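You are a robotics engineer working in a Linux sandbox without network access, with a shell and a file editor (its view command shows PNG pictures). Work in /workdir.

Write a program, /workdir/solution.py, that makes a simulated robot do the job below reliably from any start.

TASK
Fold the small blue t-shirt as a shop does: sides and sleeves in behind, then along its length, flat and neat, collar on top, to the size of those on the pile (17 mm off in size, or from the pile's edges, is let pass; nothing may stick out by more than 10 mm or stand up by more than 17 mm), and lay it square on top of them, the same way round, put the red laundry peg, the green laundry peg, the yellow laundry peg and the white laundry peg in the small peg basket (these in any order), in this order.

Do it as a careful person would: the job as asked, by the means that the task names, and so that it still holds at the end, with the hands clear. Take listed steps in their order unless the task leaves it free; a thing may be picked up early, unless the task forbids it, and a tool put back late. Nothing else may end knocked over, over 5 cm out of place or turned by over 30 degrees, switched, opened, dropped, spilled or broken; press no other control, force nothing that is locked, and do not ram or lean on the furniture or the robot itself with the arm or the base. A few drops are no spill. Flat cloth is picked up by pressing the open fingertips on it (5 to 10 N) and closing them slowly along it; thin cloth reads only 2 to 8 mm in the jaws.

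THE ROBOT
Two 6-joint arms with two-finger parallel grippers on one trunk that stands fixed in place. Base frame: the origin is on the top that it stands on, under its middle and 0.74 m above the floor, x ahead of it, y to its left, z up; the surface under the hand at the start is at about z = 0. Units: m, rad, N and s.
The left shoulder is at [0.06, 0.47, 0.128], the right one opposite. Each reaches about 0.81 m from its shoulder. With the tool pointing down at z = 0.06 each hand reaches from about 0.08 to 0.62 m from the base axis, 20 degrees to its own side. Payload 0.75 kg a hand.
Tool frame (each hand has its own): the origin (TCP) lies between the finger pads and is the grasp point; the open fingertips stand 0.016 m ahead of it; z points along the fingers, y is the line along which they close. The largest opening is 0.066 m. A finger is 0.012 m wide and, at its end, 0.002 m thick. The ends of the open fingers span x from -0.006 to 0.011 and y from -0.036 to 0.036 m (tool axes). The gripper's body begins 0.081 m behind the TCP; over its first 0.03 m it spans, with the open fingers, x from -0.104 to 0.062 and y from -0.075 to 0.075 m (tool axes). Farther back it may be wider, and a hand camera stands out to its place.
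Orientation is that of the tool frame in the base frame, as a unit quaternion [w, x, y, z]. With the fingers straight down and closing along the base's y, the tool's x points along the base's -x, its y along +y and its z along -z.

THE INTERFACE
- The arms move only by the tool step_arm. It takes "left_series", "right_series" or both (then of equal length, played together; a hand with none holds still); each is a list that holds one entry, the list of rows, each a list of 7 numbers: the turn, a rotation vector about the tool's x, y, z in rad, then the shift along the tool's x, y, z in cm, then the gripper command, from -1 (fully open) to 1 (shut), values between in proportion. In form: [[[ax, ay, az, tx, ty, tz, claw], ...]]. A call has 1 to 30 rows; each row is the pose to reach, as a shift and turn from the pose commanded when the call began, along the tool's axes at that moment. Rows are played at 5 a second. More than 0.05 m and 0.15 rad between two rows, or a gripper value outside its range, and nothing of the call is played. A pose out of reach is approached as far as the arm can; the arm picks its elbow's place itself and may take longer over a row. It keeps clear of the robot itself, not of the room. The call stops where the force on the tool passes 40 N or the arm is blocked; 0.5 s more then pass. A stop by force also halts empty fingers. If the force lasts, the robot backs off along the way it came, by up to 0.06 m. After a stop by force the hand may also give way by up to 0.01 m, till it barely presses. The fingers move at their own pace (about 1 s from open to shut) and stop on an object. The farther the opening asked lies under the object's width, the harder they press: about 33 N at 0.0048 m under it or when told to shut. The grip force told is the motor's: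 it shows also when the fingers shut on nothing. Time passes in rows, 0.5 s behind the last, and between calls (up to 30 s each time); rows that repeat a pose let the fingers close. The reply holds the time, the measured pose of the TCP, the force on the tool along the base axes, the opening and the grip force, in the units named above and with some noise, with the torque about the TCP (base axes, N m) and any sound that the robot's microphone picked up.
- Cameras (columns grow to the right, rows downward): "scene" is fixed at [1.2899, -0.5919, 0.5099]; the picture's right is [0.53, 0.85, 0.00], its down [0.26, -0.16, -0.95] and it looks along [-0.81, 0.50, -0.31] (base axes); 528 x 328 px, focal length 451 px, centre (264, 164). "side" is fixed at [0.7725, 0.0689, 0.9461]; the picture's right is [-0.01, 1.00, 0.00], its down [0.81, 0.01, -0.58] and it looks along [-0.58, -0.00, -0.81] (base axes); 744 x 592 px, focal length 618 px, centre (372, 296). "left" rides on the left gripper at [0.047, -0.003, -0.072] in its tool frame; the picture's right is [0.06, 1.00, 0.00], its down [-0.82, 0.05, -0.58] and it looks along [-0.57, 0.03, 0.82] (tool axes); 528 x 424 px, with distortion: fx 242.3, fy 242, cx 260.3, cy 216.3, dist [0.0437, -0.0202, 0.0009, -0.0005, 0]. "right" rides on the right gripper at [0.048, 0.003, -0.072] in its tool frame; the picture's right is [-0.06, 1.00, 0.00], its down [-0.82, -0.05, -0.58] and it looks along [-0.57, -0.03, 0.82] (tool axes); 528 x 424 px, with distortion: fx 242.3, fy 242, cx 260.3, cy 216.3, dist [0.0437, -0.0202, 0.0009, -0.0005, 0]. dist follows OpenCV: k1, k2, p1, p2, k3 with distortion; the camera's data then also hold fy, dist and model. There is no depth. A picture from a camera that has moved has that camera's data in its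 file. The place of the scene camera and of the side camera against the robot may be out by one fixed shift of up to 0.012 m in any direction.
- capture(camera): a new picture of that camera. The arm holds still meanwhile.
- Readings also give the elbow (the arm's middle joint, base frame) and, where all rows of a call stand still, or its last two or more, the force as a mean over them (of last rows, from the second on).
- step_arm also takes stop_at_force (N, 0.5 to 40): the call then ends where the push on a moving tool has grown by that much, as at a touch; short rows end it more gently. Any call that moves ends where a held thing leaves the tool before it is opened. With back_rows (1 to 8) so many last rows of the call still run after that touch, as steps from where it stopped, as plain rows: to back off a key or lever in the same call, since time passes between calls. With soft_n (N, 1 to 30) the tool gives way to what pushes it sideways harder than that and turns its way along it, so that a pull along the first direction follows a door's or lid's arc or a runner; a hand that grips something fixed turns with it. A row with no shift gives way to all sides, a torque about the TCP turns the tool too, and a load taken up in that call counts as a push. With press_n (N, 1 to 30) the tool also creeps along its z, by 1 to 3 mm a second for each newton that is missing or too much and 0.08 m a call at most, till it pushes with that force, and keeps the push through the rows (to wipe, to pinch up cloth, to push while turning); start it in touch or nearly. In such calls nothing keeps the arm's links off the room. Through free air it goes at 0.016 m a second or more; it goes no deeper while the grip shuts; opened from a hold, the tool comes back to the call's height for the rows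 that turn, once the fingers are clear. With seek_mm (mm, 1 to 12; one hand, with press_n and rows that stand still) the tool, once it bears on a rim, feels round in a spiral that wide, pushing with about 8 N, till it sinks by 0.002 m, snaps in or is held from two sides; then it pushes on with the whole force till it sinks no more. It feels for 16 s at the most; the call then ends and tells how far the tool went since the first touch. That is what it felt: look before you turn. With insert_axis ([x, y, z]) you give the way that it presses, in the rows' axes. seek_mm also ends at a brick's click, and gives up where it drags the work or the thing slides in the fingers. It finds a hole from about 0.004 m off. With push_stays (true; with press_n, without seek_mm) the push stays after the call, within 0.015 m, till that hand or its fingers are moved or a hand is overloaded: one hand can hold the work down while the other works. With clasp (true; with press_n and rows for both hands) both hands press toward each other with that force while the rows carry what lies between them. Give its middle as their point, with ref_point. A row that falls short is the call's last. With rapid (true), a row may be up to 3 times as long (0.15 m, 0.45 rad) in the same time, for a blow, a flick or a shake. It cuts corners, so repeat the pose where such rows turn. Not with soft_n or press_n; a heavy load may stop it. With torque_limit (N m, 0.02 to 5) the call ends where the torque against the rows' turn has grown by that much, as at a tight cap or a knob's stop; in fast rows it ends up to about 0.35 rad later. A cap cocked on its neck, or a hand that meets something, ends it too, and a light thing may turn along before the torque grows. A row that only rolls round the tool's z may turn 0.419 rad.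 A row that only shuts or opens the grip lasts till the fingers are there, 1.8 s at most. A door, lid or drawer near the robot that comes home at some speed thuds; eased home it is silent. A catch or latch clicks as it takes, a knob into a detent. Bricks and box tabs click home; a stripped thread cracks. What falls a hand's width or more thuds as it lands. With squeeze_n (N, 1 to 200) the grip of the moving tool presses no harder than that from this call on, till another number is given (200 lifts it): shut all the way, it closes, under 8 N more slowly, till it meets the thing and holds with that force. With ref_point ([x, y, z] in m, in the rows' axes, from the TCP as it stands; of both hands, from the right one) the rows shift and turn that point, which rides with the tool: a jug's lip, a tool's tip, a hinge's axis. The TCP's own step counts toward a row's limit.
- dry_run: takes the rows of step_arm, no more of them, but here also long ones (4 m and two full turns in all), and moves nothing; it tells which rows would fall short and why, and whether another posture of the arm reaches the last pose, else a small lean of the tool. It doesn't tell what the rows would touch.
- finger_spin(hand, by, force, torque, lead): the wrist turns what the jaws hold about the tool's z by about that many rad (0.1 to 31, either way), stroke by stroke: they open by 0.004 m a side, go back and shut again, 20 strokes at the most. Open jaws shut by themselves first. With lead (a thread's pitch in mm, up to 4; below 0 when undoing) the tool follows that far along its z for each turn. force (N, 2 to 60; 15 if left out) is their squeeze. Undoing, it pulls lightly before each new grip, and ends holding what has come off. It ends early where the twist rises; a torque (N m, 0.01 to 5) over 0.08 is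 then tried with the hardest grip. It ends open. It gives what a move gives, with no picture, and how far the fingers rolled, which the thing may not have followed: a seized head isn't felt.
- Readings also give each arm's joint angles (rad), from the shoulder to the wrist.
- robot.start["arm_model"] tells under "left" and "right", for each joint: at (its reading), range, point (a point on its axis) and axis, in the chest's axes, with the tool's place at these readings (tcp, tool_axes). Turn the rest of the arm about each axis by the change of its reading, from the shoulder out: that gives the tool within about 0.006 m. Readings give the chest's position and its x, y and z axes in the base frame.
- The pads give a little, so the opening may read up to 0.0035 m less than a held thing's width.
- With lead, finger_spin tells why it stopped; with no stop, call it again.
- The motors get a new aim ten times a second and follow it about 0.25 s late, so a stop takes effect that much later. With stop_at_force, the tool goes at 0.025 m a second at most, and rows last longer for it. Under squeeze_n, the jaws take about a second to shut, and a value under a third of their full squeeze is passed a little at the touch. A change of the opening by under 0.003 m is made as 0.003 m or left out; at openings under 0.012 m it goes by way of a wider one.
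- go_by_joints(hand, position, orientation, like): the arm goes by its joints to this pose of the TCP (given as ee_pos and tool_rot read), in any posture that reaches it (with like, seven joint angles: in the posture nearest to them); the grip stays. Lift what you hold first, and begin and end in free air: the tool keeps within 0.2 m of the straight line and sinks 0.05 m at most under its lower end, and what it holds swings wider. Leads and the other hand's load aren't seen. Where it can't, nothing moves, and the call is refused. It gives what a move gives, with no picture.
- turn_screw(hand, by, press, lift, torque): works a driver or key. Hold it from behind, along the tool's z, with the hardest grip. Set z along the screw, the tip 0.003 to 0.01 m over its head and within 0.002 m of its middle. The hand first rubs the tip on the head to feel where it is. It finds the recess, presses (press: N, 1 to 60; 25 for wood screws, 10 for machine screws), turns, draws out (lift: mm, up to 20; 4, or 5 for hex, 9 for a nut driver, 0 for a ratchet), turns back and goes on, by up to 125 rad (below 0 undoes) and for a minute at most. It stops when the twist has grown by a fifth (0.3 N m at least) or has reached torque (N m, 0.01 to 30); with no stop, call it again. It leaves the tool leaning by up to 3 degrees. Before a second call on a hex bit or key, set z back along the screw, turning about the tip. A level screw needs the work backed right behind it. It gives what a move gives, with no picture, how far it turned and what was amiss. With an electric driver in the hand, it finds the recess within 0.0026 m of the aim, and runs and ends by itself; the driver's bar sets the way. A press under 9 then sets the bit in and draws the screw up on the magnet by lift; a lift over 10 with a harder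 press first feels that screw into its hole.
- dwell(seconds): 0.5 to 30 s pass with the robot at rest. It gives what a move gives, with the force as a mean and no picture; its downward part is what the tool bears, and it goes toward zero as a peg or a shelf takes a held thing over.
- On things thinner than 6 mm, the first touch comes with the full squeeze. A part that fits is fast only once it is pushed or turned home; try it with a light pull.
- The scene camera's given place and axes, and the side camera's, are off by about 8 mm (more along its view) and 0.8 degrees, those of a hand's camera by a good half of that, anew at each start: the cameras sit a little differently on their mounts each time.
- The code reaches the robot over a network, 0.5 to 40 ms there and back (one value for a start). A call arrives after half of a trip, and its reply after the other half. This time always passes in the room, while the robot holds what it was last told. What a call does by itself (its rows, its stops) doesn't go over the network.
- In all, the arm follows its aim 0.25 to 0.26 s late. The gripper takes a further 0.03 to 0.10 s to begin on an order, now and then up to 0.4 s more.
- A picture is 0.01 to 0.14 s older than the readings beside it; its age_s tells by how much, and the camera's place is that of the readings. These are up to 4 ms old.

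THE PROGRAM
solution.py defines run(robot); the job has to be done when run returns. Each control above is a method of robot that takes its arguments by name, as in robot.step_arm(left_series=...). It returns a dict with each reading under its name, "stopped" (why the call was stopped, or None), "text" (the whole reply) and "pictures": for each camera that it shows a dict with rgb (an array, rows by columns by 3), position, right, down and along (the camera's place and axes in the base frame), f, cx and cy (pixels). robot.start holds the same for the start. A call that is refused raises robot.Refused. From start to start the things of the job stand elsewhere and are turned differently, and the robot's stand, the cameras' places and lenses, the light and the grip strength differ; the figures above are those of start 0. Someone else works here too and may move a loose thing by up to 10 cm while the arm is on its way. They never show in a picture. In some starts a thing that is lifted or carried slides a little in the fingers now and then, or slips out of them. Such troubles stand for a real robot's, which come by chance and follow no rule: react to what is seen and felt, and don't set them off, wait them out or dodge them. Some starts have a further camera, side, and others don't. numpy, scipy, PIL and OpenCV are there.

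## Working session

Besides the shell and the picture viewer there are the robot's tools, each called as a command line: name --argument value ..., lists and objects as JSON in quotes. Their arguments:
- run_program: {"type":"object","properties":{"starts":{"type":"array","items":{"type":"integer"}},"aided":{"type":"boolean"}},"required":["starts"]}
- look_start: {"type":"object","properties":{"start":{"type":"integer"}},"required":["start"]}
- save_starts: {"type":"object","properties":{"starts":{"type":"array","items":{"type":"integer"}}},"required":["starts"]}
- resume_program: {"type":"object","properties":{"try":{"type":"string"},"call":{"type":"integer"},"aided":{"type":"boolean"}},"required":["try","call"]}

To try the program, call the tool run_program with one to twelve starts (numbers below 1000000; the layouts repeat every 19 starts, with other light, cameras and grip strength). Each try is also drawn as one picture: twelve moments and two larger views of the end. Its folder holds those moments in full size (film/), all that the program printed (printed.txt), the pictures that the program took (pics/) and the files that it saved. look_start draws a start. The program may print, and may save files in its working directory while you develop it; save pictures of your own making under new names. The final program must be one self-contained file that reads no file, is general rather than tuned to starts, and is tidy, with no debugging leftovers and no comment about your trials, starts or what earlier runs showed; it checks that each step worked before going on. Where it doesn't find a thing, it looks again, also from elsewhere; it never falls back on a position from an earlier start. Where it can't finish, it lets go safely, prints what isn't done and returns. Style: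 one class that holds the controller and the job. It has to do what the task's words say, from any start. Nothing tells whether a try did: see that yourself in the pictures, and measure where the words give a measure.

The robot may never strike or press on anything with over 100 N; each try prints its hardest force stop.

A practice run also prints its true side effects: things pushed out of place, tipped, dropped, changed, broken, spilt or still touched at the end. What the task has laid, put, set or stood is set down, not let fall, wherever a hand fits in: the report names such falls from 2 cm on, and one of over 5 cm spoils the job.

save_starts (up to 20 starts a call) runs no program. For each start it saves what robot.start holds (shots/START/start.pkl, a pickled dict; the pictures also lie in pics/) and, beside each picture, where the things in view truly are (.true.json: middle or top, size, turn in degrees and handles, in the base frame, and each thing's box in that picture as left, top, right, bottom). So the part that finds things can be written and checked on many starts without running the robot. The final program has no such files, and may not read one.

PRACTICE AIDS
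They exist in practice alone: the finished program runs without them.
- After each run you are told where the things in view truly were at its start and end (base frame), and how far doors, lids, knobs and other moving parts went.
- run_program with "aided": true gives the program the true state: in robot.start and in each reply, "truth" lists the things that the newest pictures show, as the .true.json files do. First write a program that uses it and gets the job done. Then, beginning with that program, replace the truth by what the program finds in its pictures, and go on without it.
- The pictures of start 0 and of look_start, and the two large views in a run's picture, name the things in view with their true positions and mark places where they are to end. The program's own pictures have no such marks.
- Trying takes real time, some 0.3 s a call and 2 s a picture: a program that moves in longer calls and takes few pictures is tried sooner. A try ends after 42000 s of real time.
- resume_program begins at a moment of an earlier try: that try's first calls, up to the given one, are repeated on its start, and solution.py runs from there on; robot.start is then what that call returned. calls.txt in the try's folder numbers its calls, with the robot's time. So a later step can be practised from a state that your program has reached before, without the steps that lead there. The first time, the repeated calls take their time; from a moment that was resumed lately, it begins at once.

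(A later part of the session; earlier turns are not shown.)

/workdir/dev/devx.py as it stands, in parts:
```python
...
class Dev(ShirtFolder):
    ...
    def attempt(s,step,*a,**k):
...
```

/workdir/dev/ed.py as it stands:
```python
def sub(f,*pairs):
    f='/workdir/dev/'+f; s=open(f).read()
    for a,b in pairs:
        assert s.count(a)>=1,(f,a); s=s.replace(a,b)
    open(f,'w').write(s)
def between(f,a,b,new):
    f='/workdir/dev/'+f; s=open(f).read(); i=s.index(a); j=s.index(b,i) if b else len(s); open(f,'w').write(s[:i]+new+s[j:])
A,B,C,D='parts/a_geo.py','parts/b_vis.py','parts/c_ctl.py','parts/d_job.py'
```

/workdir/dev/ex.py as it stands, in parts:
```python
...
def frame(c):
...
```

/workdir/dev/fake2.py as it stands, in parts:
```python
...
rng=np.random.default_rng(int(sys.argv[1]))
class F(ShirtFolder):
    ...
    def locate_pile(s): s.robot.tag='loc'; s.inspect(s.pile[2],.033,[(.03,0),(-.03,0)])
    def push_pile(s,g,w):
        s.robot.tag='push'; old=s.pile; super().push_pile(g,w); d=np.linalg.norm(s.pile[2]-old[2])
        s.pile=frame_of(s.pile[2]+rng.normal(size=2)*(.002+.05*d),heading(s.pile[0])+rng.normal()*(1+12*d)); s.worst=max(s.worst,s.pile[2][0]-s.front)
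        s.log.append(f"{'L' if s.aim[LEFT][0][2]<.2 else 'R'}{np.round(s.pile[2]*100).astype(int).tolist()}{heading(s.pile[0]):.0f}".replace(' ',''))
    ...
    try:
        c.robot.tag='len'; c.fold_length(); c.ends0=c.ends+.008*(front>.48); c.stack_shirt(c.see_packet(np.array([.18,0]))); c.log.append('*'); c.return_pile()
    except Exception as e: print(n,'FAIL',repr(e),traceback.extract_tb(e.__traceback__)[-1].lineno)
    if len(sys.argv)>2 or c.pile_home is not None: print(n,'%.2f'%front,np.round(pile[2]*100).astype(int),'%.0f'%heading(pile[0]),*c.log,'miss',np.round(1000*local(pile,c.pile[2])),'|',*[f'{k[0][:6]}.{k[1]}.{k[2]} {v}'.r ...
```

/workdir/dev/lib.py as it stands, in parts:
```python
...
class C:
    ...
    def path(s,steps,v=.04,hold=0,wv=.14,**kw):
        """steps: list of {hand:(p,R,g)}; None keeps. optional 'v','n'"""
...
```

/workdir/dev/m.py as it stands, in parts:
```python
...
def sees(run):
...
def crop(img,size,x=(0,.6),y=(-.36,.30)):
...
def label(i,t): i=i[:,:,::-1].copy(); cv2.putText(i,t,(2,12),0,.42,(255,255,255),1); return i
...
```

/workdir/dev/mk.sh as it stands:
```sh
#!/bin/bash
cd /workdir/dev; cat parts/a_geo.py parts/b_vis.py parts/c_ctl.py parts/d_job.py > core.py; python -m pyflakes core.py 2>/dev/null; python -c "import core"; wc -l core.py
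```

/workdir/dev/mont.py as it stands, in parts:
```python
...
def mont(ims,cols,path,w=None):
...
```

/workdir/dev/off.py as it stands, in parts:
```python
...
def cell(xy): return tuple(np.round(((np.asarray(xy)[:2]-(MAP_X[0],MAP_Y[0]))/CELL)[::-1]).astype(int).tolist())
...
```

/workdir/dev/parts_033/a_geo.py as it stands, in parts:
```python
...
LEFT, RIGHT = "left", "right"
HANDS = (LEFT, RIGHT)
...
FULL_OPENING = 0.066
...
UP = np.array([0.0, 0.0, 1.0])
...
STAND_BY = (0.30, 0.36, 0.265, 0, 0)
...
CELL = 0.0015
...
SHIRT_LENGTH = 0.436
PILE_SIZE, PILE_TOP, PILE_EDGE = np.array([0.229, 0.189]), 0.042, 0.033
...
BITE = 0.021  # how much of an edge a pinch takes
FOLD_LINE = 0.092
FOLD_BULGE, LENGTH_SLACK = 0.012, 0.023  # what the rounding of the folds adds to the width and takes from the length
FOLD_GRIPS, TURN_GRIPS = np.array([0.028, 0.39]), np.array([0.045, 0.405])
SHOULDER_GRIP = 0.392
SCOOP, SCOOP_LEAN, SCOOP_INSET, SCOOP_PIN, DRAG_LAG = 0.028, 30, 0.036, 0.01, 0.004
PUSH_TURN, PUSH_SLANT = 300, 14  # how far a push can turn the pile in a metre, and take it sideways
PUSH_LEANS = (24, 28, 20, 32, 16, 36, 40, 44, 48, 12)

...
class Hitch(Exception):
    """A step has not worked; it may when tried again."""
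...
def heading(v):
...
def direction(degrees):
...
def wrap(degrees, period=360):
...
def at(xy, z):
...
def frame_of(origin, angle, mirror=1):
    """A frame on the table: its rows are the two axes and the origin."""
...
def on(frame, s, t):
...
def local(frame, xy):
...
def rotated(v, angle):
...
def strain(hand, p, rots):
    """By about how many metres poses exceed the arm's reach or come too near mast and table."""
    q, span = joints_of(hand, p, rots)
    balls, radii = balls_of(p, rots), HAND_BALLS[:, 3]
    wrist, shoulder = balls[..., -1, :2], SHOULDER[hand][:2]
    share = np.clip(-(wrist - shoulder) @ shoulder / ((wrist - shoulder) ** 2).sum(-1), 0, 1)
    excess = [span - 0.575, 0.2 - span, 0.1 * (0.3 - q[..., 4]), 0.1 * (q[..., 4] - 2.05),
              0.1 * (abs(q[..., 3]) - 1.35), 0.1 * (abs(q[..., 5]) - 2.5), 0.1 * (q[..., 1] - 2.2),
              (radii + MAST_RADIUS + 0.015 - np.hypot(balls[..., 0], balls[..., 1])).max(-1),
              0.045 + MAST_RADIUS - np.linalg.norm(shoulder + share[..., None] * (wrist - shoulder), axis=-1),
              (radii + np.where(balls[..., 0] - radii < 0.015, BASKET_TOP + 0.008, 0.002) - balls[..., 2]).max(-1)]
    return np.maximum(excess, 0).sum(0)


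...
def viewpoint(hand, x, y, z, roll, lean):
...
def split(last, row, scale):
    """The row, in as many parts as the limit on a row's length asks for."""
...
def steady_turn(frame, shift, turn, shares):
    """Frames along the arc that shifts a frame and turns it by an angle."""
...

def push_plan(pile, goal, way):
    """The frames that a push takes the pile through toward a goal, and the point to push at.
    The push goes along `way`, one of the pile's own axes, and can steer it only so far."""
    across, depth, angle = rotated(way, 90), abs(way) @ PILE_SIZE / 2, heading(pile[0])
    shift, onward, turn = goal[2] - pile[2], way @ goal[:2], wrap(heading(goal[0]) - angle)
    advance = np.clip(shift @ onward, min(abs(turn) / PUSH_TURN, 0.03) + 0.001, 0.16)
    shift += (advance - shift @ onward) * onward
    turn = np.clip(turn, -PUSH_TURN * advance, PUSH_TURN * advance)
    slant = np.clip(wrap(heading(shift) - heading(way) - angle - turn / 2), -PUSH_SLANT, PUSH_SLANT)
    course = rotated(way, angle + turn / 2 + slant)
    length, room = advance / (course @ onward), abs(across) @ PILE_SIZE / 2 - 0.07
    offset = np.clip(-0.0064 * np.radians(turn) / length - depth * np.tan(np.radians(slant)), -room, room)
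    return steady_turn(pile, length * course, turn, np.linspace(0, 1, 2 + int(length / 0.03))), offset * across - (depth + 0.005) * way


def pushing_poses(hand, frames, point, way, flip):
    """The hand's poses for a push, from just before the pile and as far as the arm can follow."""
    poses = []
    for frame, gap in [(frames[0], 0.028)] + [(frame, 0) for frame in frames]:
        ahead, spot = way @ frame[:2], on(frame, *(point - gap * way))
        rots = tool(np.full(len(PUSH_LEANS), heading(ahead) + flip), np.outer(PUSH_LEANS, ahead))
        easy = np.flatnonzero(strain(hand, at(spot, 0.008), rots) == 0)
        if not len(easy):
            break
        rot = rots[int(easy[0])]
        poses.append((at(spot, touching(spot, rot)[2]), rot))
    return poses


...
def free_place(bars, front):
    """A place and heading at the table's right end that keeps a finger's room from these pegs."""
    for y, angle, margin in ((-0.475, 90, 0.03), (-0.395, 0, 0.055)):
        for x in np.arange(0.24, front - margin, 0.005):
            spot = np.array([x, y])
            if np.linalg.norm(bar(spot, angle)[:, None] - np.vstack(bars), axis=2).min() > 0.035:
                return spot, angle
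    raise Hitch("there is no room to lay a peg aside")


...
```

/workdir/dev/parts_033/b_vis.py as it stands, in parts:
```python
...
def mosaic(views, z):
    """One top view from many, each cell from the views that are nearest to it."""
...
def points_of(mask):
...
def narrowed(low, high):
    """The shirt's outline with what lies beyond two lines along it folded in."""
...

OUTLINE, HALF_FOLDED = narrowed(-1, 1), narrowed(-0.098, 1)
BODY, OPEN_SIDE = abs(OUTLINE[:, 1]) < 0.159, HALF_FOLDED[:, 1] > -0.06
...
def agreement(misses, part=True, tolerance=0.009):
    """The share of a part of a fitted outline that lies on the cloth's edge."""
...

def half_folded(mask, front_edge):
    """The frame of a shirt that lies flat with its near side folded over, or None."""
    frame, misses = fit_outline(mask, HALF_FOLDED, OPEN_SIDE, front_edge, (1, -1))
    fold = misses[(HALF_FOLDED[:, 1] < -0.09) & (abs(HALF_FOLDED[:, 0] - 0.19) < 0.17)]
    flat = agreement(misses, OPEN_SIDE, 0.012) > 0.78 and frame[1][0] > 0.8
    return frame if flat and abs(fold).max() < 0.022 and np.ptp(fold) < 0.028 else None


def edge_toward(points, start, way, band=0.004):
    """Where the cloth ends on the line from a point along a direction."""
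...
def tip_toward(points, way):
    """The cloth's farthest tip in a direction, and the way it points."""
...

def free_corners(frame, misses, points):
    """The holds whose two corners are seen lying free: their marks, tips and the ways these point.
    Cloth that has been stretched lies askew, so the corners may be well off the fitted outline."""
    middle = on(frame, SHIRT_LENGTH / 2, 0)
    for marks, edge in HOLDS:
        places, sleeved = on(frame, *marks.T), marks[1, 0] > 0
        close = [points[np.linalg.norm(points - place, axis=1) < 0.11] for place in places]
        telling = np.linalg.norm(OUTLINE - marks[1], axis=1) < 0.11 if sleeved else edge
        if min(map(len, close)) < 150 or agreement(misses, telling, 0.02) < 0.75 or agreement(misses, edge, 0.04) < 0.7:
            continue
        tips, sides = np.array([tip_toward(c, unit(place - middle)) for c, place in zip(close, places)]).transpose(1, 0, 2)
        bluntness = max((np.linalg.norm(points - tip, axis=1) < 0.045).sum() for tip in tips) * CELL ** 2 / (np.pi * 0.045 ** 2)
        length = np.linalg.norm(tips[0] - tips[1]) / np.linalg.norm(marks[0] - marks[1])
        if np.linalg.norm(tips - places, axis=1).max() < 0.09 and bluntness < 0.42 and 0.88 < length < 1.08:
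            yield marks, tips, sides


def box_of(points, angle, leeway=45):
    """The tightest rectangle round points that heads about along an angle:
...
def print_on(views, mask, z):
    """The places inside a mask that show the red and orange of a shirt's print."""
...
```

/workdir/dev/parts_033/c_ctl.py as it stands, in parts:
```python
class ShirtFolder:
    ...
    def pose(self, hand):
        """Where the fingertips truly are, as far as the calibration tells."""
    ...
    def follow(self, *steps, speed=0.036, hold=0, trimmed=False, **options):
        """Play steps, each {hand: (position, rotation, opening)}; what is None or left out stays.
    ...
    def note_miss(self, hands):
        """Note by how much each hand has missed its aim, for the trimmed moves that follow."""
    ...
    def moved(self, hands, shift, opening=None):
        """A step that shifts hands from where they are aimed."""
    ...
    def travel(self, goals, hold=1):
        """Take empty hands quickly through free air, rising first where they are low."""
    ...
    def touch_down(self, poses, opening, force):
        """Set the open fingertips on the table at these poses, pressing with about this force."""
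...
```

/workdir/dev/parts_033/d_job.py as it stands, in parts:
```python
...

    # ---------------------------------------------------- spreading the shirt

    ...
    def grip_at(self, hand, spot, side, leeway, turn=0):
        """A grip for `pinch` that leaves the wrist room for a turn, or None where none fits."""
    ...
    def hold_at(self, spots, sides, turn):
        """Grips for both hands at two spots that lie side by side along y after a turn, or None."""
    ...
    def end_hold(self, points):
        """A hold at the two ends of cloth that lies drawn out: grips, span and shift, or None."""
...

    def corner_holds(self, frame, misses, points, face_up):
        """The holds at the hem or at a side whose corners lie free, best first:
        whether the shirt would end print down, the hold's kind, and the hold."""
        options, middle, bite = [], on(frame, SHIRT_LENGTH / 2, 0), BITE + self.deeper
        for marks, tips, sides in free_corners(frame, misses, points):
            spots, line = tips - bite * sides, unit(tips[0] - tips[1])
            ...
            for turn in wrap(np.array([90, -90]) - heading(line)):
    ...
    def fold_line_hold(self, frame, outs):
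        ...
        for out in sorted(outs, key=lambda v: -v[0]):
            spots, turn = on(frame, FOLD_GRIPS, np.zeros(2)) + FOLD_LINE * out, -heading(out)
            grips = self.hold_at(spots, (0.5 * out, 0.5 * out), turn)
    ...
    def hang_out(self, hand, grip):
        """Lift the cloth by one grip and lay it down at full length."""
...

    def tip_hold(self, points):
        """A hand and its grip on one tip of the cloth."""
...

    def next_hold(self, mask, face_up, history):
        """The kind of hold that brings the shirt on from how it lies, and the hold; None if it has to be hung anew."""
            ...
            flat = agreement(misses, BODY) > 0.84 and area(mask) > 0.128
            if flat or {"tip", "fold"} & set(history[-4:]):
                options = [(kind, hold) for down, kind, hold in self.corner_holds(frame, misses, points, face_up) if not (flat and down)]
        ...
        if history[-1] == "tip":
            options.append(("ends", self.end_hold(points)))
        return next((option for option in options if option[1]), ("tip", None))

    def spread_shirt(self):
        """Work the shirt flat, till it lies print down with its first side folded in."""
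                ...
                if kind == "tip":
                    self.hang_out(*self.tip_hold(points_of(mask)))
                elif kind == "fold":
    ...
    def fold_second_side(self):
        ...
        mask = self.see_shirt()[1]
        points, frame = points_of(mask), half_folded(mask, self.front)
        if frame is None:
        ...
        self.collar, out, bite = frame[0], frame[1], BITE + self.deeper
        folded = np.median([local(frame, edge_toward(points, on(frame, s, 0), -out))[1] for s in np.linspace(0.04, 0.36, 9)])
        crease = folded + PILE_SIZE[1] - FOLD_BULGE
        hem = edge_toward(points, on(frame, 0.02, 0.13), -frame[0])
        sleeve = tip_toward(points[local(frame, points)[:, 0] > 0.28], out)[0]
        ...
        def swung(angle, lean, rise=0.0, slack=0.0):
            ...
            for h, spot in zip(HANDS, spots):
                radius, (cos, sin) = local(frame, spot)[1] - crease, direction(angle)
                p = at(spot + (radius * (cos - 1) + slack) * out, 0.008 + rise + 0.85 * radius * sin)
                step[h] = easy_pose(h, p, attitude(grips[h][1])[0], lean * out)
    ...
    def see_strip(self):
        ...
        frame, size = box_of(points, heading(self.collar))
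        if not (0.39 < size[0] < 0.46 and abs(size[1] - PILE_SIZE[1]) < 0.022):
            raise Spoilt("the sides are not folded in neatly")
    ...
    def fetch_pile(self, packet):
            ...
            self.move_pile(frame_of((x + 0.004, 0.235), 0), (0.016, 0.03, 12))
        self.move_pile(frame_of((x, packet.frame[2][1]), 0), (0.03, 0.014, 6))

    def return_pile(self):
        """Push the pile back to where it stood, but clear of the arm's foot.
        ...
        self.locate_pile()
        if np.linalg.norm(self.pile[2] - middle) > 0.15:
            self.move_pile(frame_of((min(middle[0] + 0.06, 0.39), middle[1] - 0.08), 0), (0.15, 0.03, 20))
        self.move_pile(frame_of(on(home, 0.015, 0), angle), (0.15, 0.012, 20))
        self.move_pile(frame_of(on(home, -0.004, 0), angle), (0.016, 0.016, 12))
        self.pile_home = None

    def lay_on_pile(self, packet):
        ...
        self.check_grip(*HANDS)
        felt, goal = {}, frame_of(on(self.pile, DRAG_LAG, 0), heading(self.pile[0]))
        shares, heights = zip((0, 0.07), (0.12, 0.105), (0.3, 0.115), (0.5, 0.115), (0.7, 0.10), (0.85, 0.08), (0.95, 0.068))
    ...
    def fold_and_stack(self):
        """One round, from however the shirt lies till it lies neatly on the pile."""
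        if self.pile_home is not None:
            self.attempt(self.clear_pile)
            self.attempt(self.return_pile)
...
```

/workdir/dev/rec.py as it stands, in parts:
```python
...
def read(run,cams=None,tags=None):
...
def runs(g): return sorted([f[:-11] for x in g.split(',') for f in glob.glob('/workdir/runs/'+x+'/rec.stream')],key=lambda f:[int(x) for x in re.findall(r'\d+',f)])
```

```bash
cd /workdir/dev; cp -r parts parts_033b; cat > e40.py <<'E'
from ed import *
sub(A,("FOLD_LINE = 0.092\n","FOLD_LINES = np.array([0.091, 0.087])  # at the two grips; narrower at the shoulders, which spread on the pile\nSTRIP_WIDTHS = (0.186, 0.174)  # at the hem and at the neck\n"),
 ("SCOOP, SCOOP_LEAN, SCOOP_INSET, SCOOP_PIN, DRAG_LAG = 0.028, 30, 0.036, 0.01, 0.004\nPUSH_TURN, PUSH_SLANT = 300, 14  # how far a push can turn the pile in a metre, and take it sideways\n",
  "SCOOP, SCOOP_LEAN, SCOOP_INSET, SCOOP_PIN = 0.028, 30, 0.036, 0.01\nDRAG_LAG, DRAG_SKEW = 0.008, 1.2  # by how much the shirt trails and swings when drawn onto the pile\n"
  "PUSH_MIDDLE, PUSH_DEPTH = np.array([-0.004, 0]), np.array([0.125, 0.093])  # where the fingertips meet the pile\n"
  "PUSH_TURN, PUSH_CLEARANCE = 300, 0.003  # how far a push can turn the pile in a metre; its height over the table\n"),
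 ("0.2 - span,","0.22 - span,"),("np.arange(0.24, front - margin, 0.005)","np.arange(0.26, front - margin, 0.005)"))
between(A,"def push_plan(","def pushing_poses(",'''def push_plan(pile, goal, way, steer):
    """The frames that a push along `way`, one of the pile's own axes, takes it through toward a goal,
    and the point to push at. The pile goes as it heads, so it is steered, by up to `steer` degrees."""
    onward, aside = local(frame_of(pile[2], heading(way @ goal[:2])), goal[2])
    angle, wanted, length = wrap(heading(pile[0]) - heading(goal[0])), 0, onward
    if steer and onward > 0.1 and abs(aside - onward * np.radians(angle) / 2) > 0.008:
        length = min(onward / 2, 0.12)
        limit = min(steer, PUSH_TURN * (onward - length))
        wanted = np.clip((2 * np.degrees(aside) - length * angle) / onward, -limit, limit)
    length = np.clip(length, min(abs(wanted - angle) / PUSH_TURN, 0.03) + 0.001, 0.16)
    turn = np.clip(wanted - angle, -PUSH_TURN * length, PUSH_TURN * length)
    course = rotated(way, heading(pile[0]) + turn / 2)
    point = PUSH_MIDDLE - PUSH_DEPTH * way - 0.0064 * np.radians(turn) / length * rotated(way, 90)
    return steady_turn(pile, length * course, turn, np.linspace(0, 1, 2 + int(length / 0.03))), point


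''')
sub(B,("narrowed(-0.098, 1)","narrowed(-0.095, 1)"),("(HALF_FOLDED[:, 1] < -0.09)","(HALF_FOLDED[:, 1] < -0.087)"),
 ('def half_folded(mask, front_edge):','def half_folded(mask, front_edge, leeway=1.0):'),
 ("agreement(misses, OPEN_SIDE, 0.012) > 0.78","agreement(misses, OPEN_SIDE, 0.012 * leeway) > 0.78"),
 ("abs(fold).max() < 0.022 and np.ptp(fold) < 0.028","abs(fold).max() < 0.022 * leeway and np.ptp(fold) < 0.028 * leeway"),
 ("        bluntness = max((np.linalg.norm(points - tip, axis=1) < 0.045).sum() for tip in tips) * CELL ** 2 / (np.pi * 0.045 ** 2)\n",""),
 ("max() < 0.09 and bluntness < 0.42 and","max() < 0.09 and max(bluntness(points, tip) for tip in tips) < 0.42 and"),
 ("def free_corners(",'''def bluntness(points, tip):
    """The share of a circle round a tip that the cloth fills."""
    return (np.linalg.norm(points - tip, axis=1) < 0.045).sum() * CELL ** 2 / (np.pi * 0.045 ** 2)


def front_tips(points):
    """The tips that have hung free while the cloth was laid out, the sharpest and foremost first."""
    tips = [tip_toward(points, way) for way in direction(np.arange(-70, 71, 10))]
    tips = [(tip, side) for tip, side in tips if tip[0] > points[:, 0].min() + 0.13]
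    return sorted(tips, key=lambda found: 0.4 * bluntness(points, found[0]) - found[0][0])


def free_corners('''))
between(D,"    def push_pile(","    # ---------------------------------------------------- spreading",'''    def push_pile(self, goal, way, steer):
        """Slide the pile toward a goal with the open fingertips against its side, just clear of the table."""
        frames, point = push_plan(self.pile, goal, way, steer)
        for aside in np.outer([0, -0.018, 0.018, -0.036, 0.036], rotated(way, 90)):
            options = [(hand, pushing_poses(hand, frames, point + aside, way, flip)) for hand in HANDS for flip in (0, 180)]
            hand, poses = max(options, key=lambda option: len(option[1]))
            if len(poses) > 2:
                break
        else:
            raise Hitch("the pile's side is out of reach")
        (start, rot), floor = poses[0], 0.002
        self.travel({h: (start + 0.11 * UP, rot, FULL_OPENING) if h == hand else viewpoint(h, *STAND_BY) for h in HANDS}, hold=0)
        if start[0] < self.front - 0.03:
            self.touch_down({hand: poses[0]}, FULL_OPENING, 7)
            floor = min(self.pose(hand)[0][2] - start[2], 0.005)
        else:
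            self.follow({hand: (start + 0.016 * UP,)}, hold=1)
            self.note_miss([hand])
        poses = [(p + (floor + PUSH_CLEARANCE) * UP, rot) for p, rot in poses]
        self.follow({hand: (poses[0][0] + 0.002 * UP,)}, trimmed=True)
        for share in (0.25, 0.5):
            self.follow({hand: (poses[0][0] + share * (poses[1][0] - poses[0][0]),), "rows": 2}, hold=1, trimmed=True)
            self.note_miss([hand])
        if self.pose(hand)[0][2] > poses[0][0][2] + 0.004:
            raise Hitch("the fingertips are too high to push the whole pile")
        self.pile = frames[len(poses) - 2]
        self.follow(*({hand: pose} for pose in poses[1:]), speed=0.016, hold=1, trimmed=True)
        back = -0.02 * way @ self.pile[:2]
        self.follow(self.moved([hand], at(back, 0.004)), self.moved([hand], at(1.5 * back, 0.11)), trimmed=True)

    def move_pile(self, goal, leeway, steer=0):
        """Push the pile till it is within `leeway` of a goal: along it, across it and in degrees."""
        for _ in range(12):
            miss = np.r_[local(goal, self.pile[2]), wrap(heading(self.pile[0]) - heading(goal[0]))]
            off = abs(miss) > leeway
            if not off.any():
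                return
            axis = int(off[1] or not off[0])
            self.push_pile(goal, -np.copysign(1, miss[axis]) * np.eye(2)[axis], axis * steer)
            self.locate_pile()
        raise Hitch("the pile does not come to its place")

''')
sub(D,("self.move_pile(frame_of((x, packet.frame[2][1]), 0), (0.03, 0.014, 6))","self.move_pile(frame_of((x, packet.frame[2][1]), 0), (0.03, 0.014, 6), steer=5)"),
 ("""        if np.linalg.norm(self.pile[2] - middle) > 0.15:
            self.move_pile(frame_of((min(middle[0] + 0.06, 0.39), middle[1] - 0.08), 0), (0.15, 0.03, 20))
        self.move_pile(frame_of(on(home, 0.015, 0), angle), (0.15, 0.012, 20))
        self.move_pile(frame_of(on(home, -0.004, 0), angle), (0.016, 0.016, 12))
        self.pile_home = None
""","""        lane = np.clip(middle[0] + 0.03, 0.34, 0.37)
        if self.pile[2][0] > lane + 0.03 and self.pile[2][1] > 0.2:
            self.move_pile(frame_of((lane, self.pile[2][1] - 0.18), 0), (0.15, 0.03, 25), steer=25)
        if self.pile[2][1] < middle[1] - 0.1:
            self.move_pile(frame_of((lane, middle[1] - 0.06), 0), (0.15, 0.03, 25), steer=25)
        self.move_pile(frame_of(on(home, 0.015, 0), angle), (0.15, 0.012, 20))
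        self.move_pile(home, (0.016, 0.016, 12))
"""),
 ("        if self.pile_home is not None:\n            self.attempt(self.clear_pile)","        if self.pile_home is not None and self.pile[2][1] < self.pile_home[2][1] - 0.04:\n            self.attempt(self.clear_pile)"),
 ("frame_of(on(self.pile, DRAG_LAG, 0), heading(self.pile[0]))","frame_of(on(self.pile, DRAG_LAG, 0), heading(self.pile[0]) - DRAG_SKEW)"),
 ("+ FOLD_LINE * out,","+ np.outer(FOLD_LINES, out),"),
 ("points_of(mask), half_folded(mask, self.front)","points_of(mask), half_folded(mask, self.front, 1.4)"),
 ("""        folded = np.median([local(frame, edge_toward(points, on(frame, s, 0), -out))[1] for s in np.linspace(0.04, 0.36, 9)])
        crease = folded + PILE_SIZE[1] - FOLD_BULGE
""","""        folded = local(frame, np.array([edge_toward(points, on(frame, s, 0), -out) for s in np.linspace(0.04, 0.36, 9)]))
        crease = np.polyfit(*folded.T, 1) + (np.diff(STRIP_WIDTHS)[0] / SHIRT_LENGTH, STRIP_WIDTHS[0] - FOLD_BULGE)
"""),
 ("                radius, (cos, sin) = local(frame, spot)[1] - crease, direction(angle)\n","                (s, t), (cos, sin) = local(frame, spot), direction(angle)\n                radius = t - np.polyval(crease, s)\n"),
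 ("abs(size[1] - PILE_SIZE[1]) < 0.022","abs(size[1] - STRIP_WIDTHS[0]) < 0.022"),
 ("    def corner_holds(",'''    def tips_hold(self, points):
        """A hold on cloth that has been laid out doubled, at the tip that it hung from and at a free one."""
        first = tip_toward(points, direction(-125))
        for second in front_tips(points)[:6]:
            tips, sides = np.array([first, second]).transpose(1, 0, 2)
            spots = tips - (BITE + self.deeper) * sides
            span = np.linalg.norm(spots[0] - spots[1])
            grips = span > 0.25 and self.hold_at(spots, sides, wrap(90 - heading(spots[1] - spots[0])))
            if grips:
                return grips, np.clip(span + 0.01, 0.28, 0.44), 0
        return None

    def corner_holds('''),
 ('if flat or {"tip", "fold"} & set(history[-4:]):','if flat or set(history[-2:]) - {"hem", "side"}:'),
 ("""            options.append(("ends", self.end_hold(points)))
""","""            options.append(("ends", self.end_hold(points)))
        if history[-1] == "ends":
            options.append(("tips", self.tips_hold(points)))
"""),
 ("self.hang_out(*self.tip_hold(points_of(mask)))","self.hang_out(*self.tip_hold(points_of(mask), history[-1] == \"tip\"))"))
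between(D,"    def tip_hold(","    def next_hold(",'''    def tip_hold(self, points, drawn_out):
        """A hand and its grip on one tip of the cloth, if possible on one that has not been held."""
        heaped = box_of(points, 90)[1][0] < 0.3
        tips = [] if heaped or drawn_out else front_tips(points)
        tips += [tip_toward(points, direction(turn + (-90 if heaped else 100))) for turn in (0, -30, 30, -60, 60, 180)]
        for hand in (RIGHT, LEFT):
            for tip, side in tips:
                grip = self.grip_at(hand, tip - (BITE + self.deeper) * side, side, 60)
                if grip:
                    return hand, grip
        raise Hitch("no tip of the cloth is within reach")

''')
sub('fake2.py',("def push_pile(s,g,w):\n        s.robot.tag='push'; old=s.pile; super().push_pile(g,w); d=np.linalg.norm(s.pile[2]-old[2])\n        s.pile=frame_of(s.pile[2]+rng.normal(size=2)*(.002+.05*d),heading(s.pile[0])+rng.normal()*(1+12*d))",
 "def push_pile(s,*a):\n        s.robot.tag='push'; old=s.pile; super().push_pile(*a); d=np.linalg.norm(s.pile[2]-old[2])\n        s.pile=frame_of(s.pile[2]+rng.normal(size=2)*(.003+.01*d),heading(s.pile[0])+rng.normal()*(1+8*d))"),
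 ("c.return_pile()","c.attempt(c.return_pile)"),("if len(sys.argv)>2 or c.pile_home is not None:","if len(sys.argv)>2 or np.linalg.norm(c.pile[2]-pile[2])>.03 or len(c.log)>16:"))
E
python e40.py && bash mk.sh && python fake2.py 1 v
```

```text
1639 core.py
38 0.51 [31 52] 4 L[31,37]1 L[31,24]1 L[44,24]1 L[44,8]1 L[44,0]-1 * R[43,9]19 R[41,14]20 R[40,17]20 R[37,21]13 L[35,37]0 L[36,46]-1 L[37,53]5 L[30,52]4 miss [-1. -4.] | push.l.span 0.009
return_pile: the pile's side is out of reach
return_pile: the pile's side is out of reach
return_pile: the pile's side is out of reach
return_pile: the pile's side is out of reach
39 FAIL Hitch("the pile's side is out of reach") 1212
39 0.52 [32 43] 3 L[32,26]-2 L[45,26]-0 L[45,10]-1 L[45,0]1 * R[44,8]14 R[43,12]20 R[42,14]21 R[40,19]20 miss [  65. -240.] |
40 0.51 [30 54] -30 L[26,39]-1 L[26,34]-3 L[26,24]-1 L[41,24]1 L[44,24]-2 L[44,8]2 L[44,-1]-2 * R[43,9]18 R[41,14]20 R[40,18]19 R[39,21]16 L[36,33]13 L[34,48]2 L[35,52]-10 L[31,53]-23 miss [14. -2.] | push.r.span 0.007 push.l.span 0.011
41 0.51 [35 48] 11 L[38,32]-2 L[38,23]1 L[44,24]-1 L[44,7]2 L[45,-1]-4 * R[44,10]15 R[43,12]15 R[42,15]16 R[41,19]15 R[40,22]12 L[38,37]-2 L[39,42]-0 L[38,48]11 L[35,48]10 miss [ 2. -1.] | lay.l.span 0.011 push.r.span 0.008 push.l.span 0.014
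43 0.51 [30 37] -0 L[30,23]-2 L[44,23]3 L[44,7]-5 L[43,0]-0 * R[42,10]21 R[41,13]22 R[39,16]23 R[38,18]23 R[37,20]21 L[35,25]18 L[34,31]0 L[35,37]-2 L[30,37]-3 miss [6. 0.] | push.r.span 0.006 push.l.span 0.008
return_pile: the pile's side is out of reach
return_pile: the pile's side is out of reach
return_pile: the pile's side is out of reach
return_pile: the pile's side is out of reach
44 FAIL Hitch("the pile's side is out of reach") 1212
44 0.52 [31 57] -26 L[27,42]3 L[28,24]0 L[43,25]0 L[44,12]8 L[46,0]1 * R[45,7]13 R[44,11]17 R[43,13]18 R[42,15]17 R[42,18]18 R[41,20]19 miss [ 257. -292.] | push.r.span 0.008
45 0.51 [33 40] -2 L[32,24]-2 L[44,23]1 L[44,7]1 L[44,0]-3 * R[43,9]17 R[41,14]18 R[41,16]19 R[39,19]19 L[36,27]16 L[35,34]-0 L[36,40]-0 L[33,39]-1 miss [-1. -6.] | push.r.span 0.008 push.l.span 0.012
46 0.47 [30 39] -2 L[30,23]-2 L[42,22]-2 L[42,6]0 L[42,0]-1 * R[40,10]15 R[40,15]18 R[39,17]18 R[39,20]19 L[36,27]18 L[35,33]-1 L[35,39]-3 L[31,39]-1 miss [ 9. -1.] | push.l.span 0.012
47 0.52 [34 58] 14 L[36,42]-2 L[36,27]-1 L[36,23]-1 L[45,23]-1 L[45,7]1 L[46,0]2 * R[44,9]15 R[42,15]15 R[40,21]10 L[38,33]8 L[37,48]-2 L[37,52]1 L[36,58]15 L[33,58]14 miss [-4.  2.] | push.l.span 0.007
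48 0.52 [32 54] -20 L[30,39]-5 L[29,23]1 L[44,23]0 L[45,7]-2 L[44,0]-0 * R[42,10]18 R[40,17]17 R[39,22]11 L[37,35]8 L[36,48]2 L[36,53]-12 L[33,54]-22 miss [9. 6.] | push.l.span 0.02
return_pile: the pile's side is out of reach
return_pile: the pile's side is out of reach
return_pile: the pile's side is out of reach
return_pile: the pile's side is out of reach
49 FAIL Hitch("the pile's side is out of reach") 1212
49 0.52 [30 46] 18 L[33,31]-3 L[32,24]2 L[45,24]0 L[45,8]2 L[45,0]-0 * R[45,7]14 R[44,10]16 R[43,12]16 R[43,14]17 R[42,16]18 R[41,19]17 miss [  18. -292.] | push.r.span 0.008
50 0.52 [32 52] -0 L[32,37]1 L[33,23]-5 L[45,22]-1 L[44,7]2 L[44,0]0 * R[43,10]18 R[41,15]17 R[41,17]18 R[40,19]17 R[40,22]16 L[37,33]17 L[34,46]-1 L[34,53]2 L[32,53]-1 miss [3. 5.] | push.l.span 0.014
return_pile: the pile's side is out of reach
51 0.52 [36 50] 2 L[36,34]5 L[37,23]0 L[45,23]-0 L[45,8]0 L[45,1]0 * R[45,8]12 R[44,10]14 R[44,13]16 R[43,15]15 R[42,18]15 R[42,20]15 L[42,11]-10 L[41,3]-0 R[40,16]12 R[39,23]6 L[39,39]0 L[38,44]-3 L[38,50]0 L[36,49]1 miss [ 7. -4.] | push.r.span 0.008 push.l.span 0.018
52 0.52 [31 58] -6 L[30,43]-2 L[30,27]1 L[29,23]2 L[44,23]-0 L[44,7]2 L[44,0]1 * R[42,10]22 R[39,26]3 L[36,37]15 L[33,52]1 L[34,58]-5 L[32,58]-5 miss [9. 2.] |
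53 0.47 [30 40] -5 L[29,24]-2 L[43,24]2 L[42,12]-4 L[43,0]-1 * R[41,8]21 R[38,18]21 R[36,23]17 L[35,34]2 L[35,39]-5 L[31,40]-8 miss [10.  0.] | push.l.span 0.018 push.l.pitchhi 0.04
54 0.52 [31 40] -14 L[29,25]2 L[45,25]-4 L[43,9]-0 L[44,0]-1 * R[42,10]19 R[42,12]17 R[41,14]15 R[40,17]16 R[38,19]18 L[36,26]20 L[35,34]3 L[35,39]-9 L[31,40]-16 miss [ 0. -2.] | push.r.span 0.007 push.l.span 0.012
55 0.52 [33 59] 20 L[36,44]-3 L[35,27]0 L[36,23]1 L[45,24]3 L[45,12]-6 L[44,0]-1 * R[44,10]14 R[43,13]13 R[43,16]13 R[42,18]14 R[42,21]15 L[39,33]13 L[36,48]-4 L[36,53]0 L[35,59]19 L[33,58]19 miss [-2. -5.] | push.r.span 0.007 push.l.span 0.013
56 0.52 [26 32] -10 L[25,24]-4 L[41,22]0 L[44,22]0 L[45,6]3 L[45,-1]1 * R[44,6]17 R[43,10]22 R[41,15]21 R[39,20]18 L[38,26]-1 L[38,29]-13 L[27,32]-9 miss [8. 4.] | push.l.span 0.011
57 0.51 [31 53] 5 L[32,37]1 L[32,23]-3 L[44,22]-1 L[42,5]-1 L[42,0]-1 * R[39,12]18 R[37,26]4 L[35,36]16 L[34,47]1 L[34,54]4 L[31,53]4 miss [3. 3.] |
```

```bash
cd /workdir/dev; cat > e41.py <<'E'
from ed import *
between(D,"        lane = np.clip(middle[0] + 0.03","        self.move_pile(frame_of(on(home, 0.015, 0), angle)",'''        if self.pile[2][1] < 0.15:
            self.move_pile(frame_of((self.pile[2][0] - 0.03, 0.18), 0), (0.15, 0.035, 10), steer=18)
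            self.move_pile(frame_of((self.pile[2][0], 0.26), 0), (0.15, 0.03, 10))
        lane = np.clip(middle[0] + 0.03, 0.345, 0.365)
        for y in (max(middle[1] - 0.05, 0.44), 0.28, 0.44):
            if self.pile[2][0] > lane + 0.018:
                self.move_pile(frame_of((lane, y), 0), (0.15, 0.03, 12), steer=25)
        if self.pile[2][1] < middle[1] - 0.12:
            self.move_pile(frame_of((lane, middle[1] - 0.07), 0), (0.15, 0.03, 12), steer=15)
''')
E
python e41.py && bash mk.sh && python fake2.py 1 v | cut -c1-250; for k in 2 3 4; do python fake2.py $k | cut -c1-300; done
```

```text
1643 core.py
38 0.51 [31 52] 4 L[31,37]1 L[31,24]1 L[44,24]1 L[44,8]1 L[44,0]-1 * R[43,9]17 R[41,18]0 R[41,24]1 L[37,34]25 L[34,47]0 L[35,52]3 L[31,52]4 miss [ 9. -2.] | push.l.span 0.018
39 0.52 [32 43] 3 L[32,26]0 L[45,26]-1 L[45,9]-0 L[45,0]-1 * R[44,9]19 R[42,18]-1 R[42,23]1 L[40,33]24 L[38,38]15 L[37,44]-1 L[32,44]1 miss [ 1. 12.] | push.l.span 0.007
40 0.51 [30 54] -30 L[26,39]-1 L[26,24]1 L[42,24]-3 L[42,12]7 L[43,-1]-2 * R[42,9]17 R[41,18]1 R[41,23]0 L[38,36]21 L[36,42]18 L[35,49]1 L[35,52]-7 L[36,55]-18 L[35,52]-29 L[32,54]-28 miss [11.  8.] | push.l.span 0.019
41 0.51 [35 48] 11 L[37,32]-2 L[37,23]1 L[45,23]-4 L[44,8]-2 L[44,0]-1 * R[42,9]19 R[41,18]-0 R[40,23]-1 L[39,33]20 L[37,44]-0 L[37,48]11 L[35,48]10 miss [ 1. -1.] | push.l.span 0.014
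43 0.51 [30 37] -0 L[30,23]-2 L[44,23]3 L[44,7]-5 L[43,0]-0 * R[42,9]19 R[41,19]0 L[40,26]-0 L[38,35]25 L[36,44]-1 L[35,37]2 L[31,37]-2 miss [11. -2.] | push.l.span 0.013
44 0.52 [31 57] -26 L[28,42]-3 L[28,26]-4 L[44,25]3 L[45,8]0 L[44,0]0 * R[43,9]21 R[42,17]1 R[42,23]-2 L[40,34]24 L[37,42]23 L[34,52]-2 L[35,56]-14 L[31,57]-24 miss [ 7. -1.] | push.l.span 0.01
45 0.51 [33 40] -2 L[32,24]-2 L[44,23]1 L[44,7]1 L[44,0]-3 * R[43,9]16 R[42,18]-2 R[42,23]-0 L[39,34]24 L[36,44]-1 L[36,40]-2 L[33,39]-1 miss [ 1. -4.] | push.l.span 0.016
46 0.47 [30 39] -2 L[30,23]0 L[42,23]-2 L[42,6]-2 L[42,0]0 * R[41,9]16 R[39,18]-4 L[41,26]-1 L[39,35]22 L[38,44]-1 L[36,36]-24 L[34,28]-1 L[34,39]-4 L[31,39]-1 miss [ 9. -2.] | push.l.span 0.014
47 0.52 [34 58] 14 L[36,42]-2 L[36,27]-1 L[36,23]-1 L[45,23]-1 L[45,7]1 L[46,0]2 * R[44,8]17 R[42,17]-0 R[42,24]-0 L[39,35]19 L[36,50]-2 L[36,58]16 L[34,58]15 miss [ 4. -4.] | push.l.span 0.017
48 0.52 [32 54] -20 L[29,38]-0 L[29,24]-5 L[45,23]1 L[44,7]0 L[45,0]-1 * R[43,9]18 R[41,18]1 R[41,23]1 L[38,35]24 L[36,49]-2 L[36,53]-12 L[33,54]-19 miss [12. -0.] | push.l.span 0.011
49 0.52 [30 46] 18 L[33,32]-4 L[33,24]-2 L[44,24]2 L[44,8]0 L[45,0]2 * R[43,9]18 R[42,18]-1 R[42,21]-1 L[42,26]-2 L[41,35]23 L[39,43]-1 L[37,37]-25 L[36,29]1 L[35,34]8 L[35,39]-0 L[34,47]20 L[32,47]19 miss [13.  2.] | push.l.span 0.019
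50 0.52 [32 52] -0 L[32,36]-0 L[32,24]-1 L[45,23]1 L[45,12]-5 L[45,0]-0 * R[44,9]18 R[42,17]-1 R[42,24]2 L[39,35]24 L[37,41]21 L[36,47]3 L[36,52]-1 L[32,53]-0 miss [1. 3.] | push.l.span 0.01
51 0.52 [36 50] 2 L[36,34]0 L[37,24]-1 L[45,24]-0 L[45,8]1 L[44,0]-2 * R[43,9]18 R[42,18]-1 R[42,21]0 L[42,27]-0 L[41,36]25 L[38,44]0 L[38,36]-14 L[37,28]-4 L[37,43]-3 L[38,49]1 L[35,49]1 miss [-4. -1.] | push.r.span 0.006 push.l.span 0.017
52 0.52 [31 58] -6 L[31,43]1 L[30,26]4 L[44,26]-0 L[44,11]2 L[44,0]1 * R[42,10]22 R[40,18]2 R[39,23]-1 L[39,26]1 L[37,37]21 L[35,53]2 L[35,58]-7 L[32,59]-5 miss [6. 6.] |
53 0.47 [30 40] -5 L[30,23]0 L[43,23]-1 L[42,6]2 L[43,0]0 * R[41,9]17 R[40,18]2 R[40,23]0 L[39,34]22 L[37,39]17 L[37,44]-1 L[35,36]-15 L[34,28]-1 L[35,39]-6 L[31,39]-9 miss [ 7. -4.] | push.l.span 0.015
54 0.52 [31 40] -14 L[28,24]-7 L[44,23]-3 L[43,7]-1 L[44,0]-2 * R[42,9]21 R[41,18]3 R[40,23]-1 L[38,34]22 L[36,43]0 L[36,39]-11 L[31,40]-12 miss [2. 1.] | push.l.span 0.016
55 0.52 [33 59] 20 L[36,43]-2 L[36,27]-1 L[37,24]-0 L[45,25]-3 L[44,9]-2 L[44,0]1 * R[42,9]19 R[41,18]-1 L[40,25]-3 L[38,38]19 L[36,53]-1 L[35,59]15 miss [15. -3.] | push.l.span 0.015
56 0.52 [26 32] -10 L[25,24]-4 L[41,22]0 L[44,22]0 L[45,6]3 L[45,-1]1 * R[44,8]19 R[42,18]2 R[42,23]-1 L[40,33]28 L[38,39]15 L[37,44]-4 L[35,37]-15 L[34,28]1 L[34,31]-10 L[34,29]-10 L[26,30]-10 miss [  1. -18.] | push.r.span 0.007 push.l.span 0.016 p
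57 0.51 [31 53] 5 L[32,36]-2 L[30,24]-2 L[45,25]1 L[44,13]-7 L[43,0]1 * R[42,10]17 R[41,18]-1 R[41,23]1 L[42,26]-0 L[39,37]23 L[38,42]15 L[37,47]-0 L[36,37]-18 L[34,28]2 L[34,44]-1 L[33,53]7 L[31,53]5 miss [ 1. -1.] | push.l.span 0.013
40 0.51 [30 54] -30 L[26,39]-0 L[25,33]2 L[26,24]-0 L[41,24]-0 L[44,24]-1 L[43,8]-2 L[44,0]0 * R[42,9]18 R[40,18]-1 R[40,23]-1 L[40,26]1 L[39,38]24 L[38,43]19 L[36,49]-3 L[37,52]-14 L[32,54]-29 miss [15. 13.] | push.l.span 0.018
49 0.52 [30 46] 18 L[33,30]-0 L[33,24]-2 L[44,24]3 L[45,8]-1 L[45,0]3 * R[44,9]17 R[42,17]2 R[42,23]3 L[42,26]0 L[40,34]22 L[38,44]-5 L[37,36]-25 L[35,28]-1 L[35,40]-3 L[34,47]17 L[32,46]17 miss [ 11. -10.] | push.r.span 0.006 push.l.span 0.019
56 0.52 [26 32] -10 L[25,24]-0 L[41,23]4 L[45,23]-1 L[46,8]0 L[46,-1]0 * R[46,6]12 R[44,12]16 R[44,19]-1 R[43,21]-1 L[44,26]-1 L[43,35]26 L[41,44]0 L[40,36]-26 L[38,28]-2 L[36,36]24 L[35,43]0 L[34,28]-9 L[27,29]-11 miss [ 11. -21.] | lay.l.span 0.007 push.r.span 0.008 push.l.span 0.015 push.l.pitchh
49 0.52 [30 46] 18 L[33,30]-0 L[33,24]-1 L[45,24]2 L[45,13]-4 L[45,0]3 * R[44,9]14 R[43,18]-1 R[43,21]0 L[43,26]1 L[41,35]25 L[40,44]-2 L[37,36]-26 L[35,28]-0 L[35,40]-3 L[34,46]16 L[32,46]18 miss [ 16. -14.] | push.l.span 0.019
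50 0.52 [32 52] -0 L[32,37]-0 L[32,24]-1 L[45,24]2 L[45,8]-0 L[45,0]-1 * R[45,6]11 R[44,9]16 R[44,18]0 R[43,21]0 L[43,26]-2 L[41,37]23 L[39,42]14 L[38,47]-0 L[36,38]-19 L[35,28]1 L[35,45]2 L[36,53]1 L[32,53]-0 miss [-4.  7.] | push.r.span 0.006 push.l.span 0.019
51 0.52 [36 50] 2 L[37,34]1 L[37,24]0 L[45,24]-1 L[45,8]1 L[45,0]0 * R[45,7]12 R[43,12]17 R[42,18]-1 R[42,21]-0 L[42,26]-1 L[40,35]26 L[38,44]2 L[38,36]-13 L[37,28]-2 L[38,35]10 L[37,42]-0 L[37,49]2 L[35,49]4 miss [-2. -9.] | push.l.span 0.021
39 0.52 [32 43] 3 L[32,27]2 L[32,23]-1 L[45,23]-0 L[45,7]-1 L[46,0]-1 * R[45,7]11 R[45,9]14 R[44,18]2 R[44,21]2 L[43,26]-1 L[41,36]25 L[39,45]-0 L[38,36]-25 L[35,27]-2 L[35,36]4 L[34,44]2 L[32,43]1 miss [-1. -1.] | push.l.span 0.016
40 0.51 [30 54] -30 L[26,38]-0 L[26,36]0 L[26,33]1 L[26,23]-0 L[42,24]1 L[43,12]6 L[43,1]0 * R[42,9]18 R[40,18]0 L[40,26]-3 L[39,37]25 L[37,44]18 L[37,49]4 L[36,39]-11 L[35,28]1 L[34,44]-6 L[34,47]-1 L[35,53]-16 L[32,54]-29 miss [11.  8.] | push.l.span 0.014
50 0.52 [32 52] -0 L[32,37]-0 L[33,24]1 L[44,25]3 L[44,8]-1 L[44,0]-1 * R[43,9]16 R[42,18]0 R[42,23]-1 L[42,26]-0 L[40,36]23 L[38,41]16 L[38,47]2 L[37,38]-14 L[35,28]-2 L[36,44]1 L[36,53]1 L[32,53]-0 miss [-0. 11.] | push.l.span 0.017
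52 0.52 [31 58] -6 L[30,43]4 L[31,26]-0 L[45,27]-1 L[45,24]-0 L[45,8]4 L[45,0]-3 * R[45,6]11 R[44,9]14 R[44,18]1 R[44,21]-0 L[44,26]-0 L[41,37]23 L[38,44]27 L[35,54]3 L[35,58]-5 L[31,59]-6 miss [-2.  6.] | lay.l.span 0.008 push.l.span 0.018
57 0.51 [31 53] 5 L[30,37]-0 L[30,24]-3 L[45,24]-1 L[45,8]1 L[45,0]2 * R[44,8]20 R[43,18]-1 R[42,20]-1 L[42,26]-1 L[39,37]22 L[38,41]17 L[37,47]1 L[36,37]-19 L[34,29]-3 L[35,44]-2 L[35,53]5 L[31,52]8 miss [ 2. -4.] | push.l.span 0.017
```

```bash
cd /workdir/dev; python - <<'E'
from ed import *
sub(D,("if self.pile[2][0] > lane + 0.018:","if self.pile[2][0] > 0.385:"))
E
bash mk.sh; for k in 1 2 3 4 5 6; do python fake2.py $k | cut -c1-60; done
cat > t38.py <<'E'
import sys; sys.path.insert(0,'/workdir/dev')
from m import *
class S(ShirtFolder):
    def __init__(s,st): s.front=st['front']; s.pile=frame_of((.32,.5),0); s.deeper=0
ims=[]
for run in REC.runs(sys.argv[1]):
    Sees,st=sees(run); c=S(st); L=open(run+'/log.txt').read(); K={}; cur=None; done={}
    for l in L.split('\n'):
        m=re.match(r'see(\d+)',l)
        if m: cur=int(m[1])
        m=re.match(r'<< next_hold\d+ \((\w+)',l)
        if m: K[cur]=m[1]
        if re.match(r'#\d+ SNAP lay_out',l): done[cur]=K.get(cur)
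    for s in Sees:
        i=int(s['tag'][3:])
        if done.get(i-1)!='ends': continue
        kind,hold=c.next_hold(s['mask'],len(print_on(s['views'],s['mask'],.004))>60,['tip','ends'])
        if len(sys.argv)>3 and kind in('hem','side'): continue
        img=mosaic(s['views'],.004)
        G=hold[0].values() if hold else [c.tip_hold(points_of(s['mask']),False)[1]]
        for p,rot,side in G:
            cv2.circle(img,cell(p[:2]),7,(255,0,0),-1); cv2.line(img,cell(p[:2]),cell(p[:2]+.05*side),(255,255,0),3)
        ims.append(label(crop(img,190,x=(0,.5)),f"{run[-2:]} {i} {kind} {hold[1]:.2f}" if hold else f"{run[-2:]} {i} tip"))
mont(ims[:int(sys.argv[2])],8,'/workdir/dev/a.png')
E
python t38.py '033*' 48 x
```

```text
1643 core.py
40 0.51 [30 54] -30 L[26,39]-0 L[25,33]2 L[26,24]-0 L[41,24]
return_pile: the pile's side is out of reach
return_pile: the pile's side is out of reach
return_pile: the pile's side is out of reach
return_pile: the pile's side is out of reach
44 FAIL Hitch("the pile's side is out of reach") 1212
49 0.52 [30 46] 18 L[33,30]-0 L[33,24]-1 L[45,24]2 L[45,13]-
51 0.52 [36 50] 2 L[37,34]2 L[37,24]1 L[44,24]0 L[45,8]1 L[4
39 0.52 [32 43] 3 L[32,27]2 L[32,23]-1 L[45,23]-0 L[45,7]-1 
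40 0.51 [30 54] -30 L[26,38]-0 L[26,36]0 L[26,33]1 L[26,23]-
52 0.52 [31 58] -6 L[31,43]3 L[30,26]1 L[45,27]2 L[45,23]1 L
39 0.52 [32 43] 3 L[32,27]1 L[32,23]3 L[45,23]1 L[46,7]2 L[4
49 0.52 [30 46] 18 L[33,30]0 L[34,23]-1 L[45,23]-1 L[45,6]-0
50 0.52 [32 52] -0 L[32,36]-0 L[31,23]-2 L[44,22]2 L[45,7]-2
```

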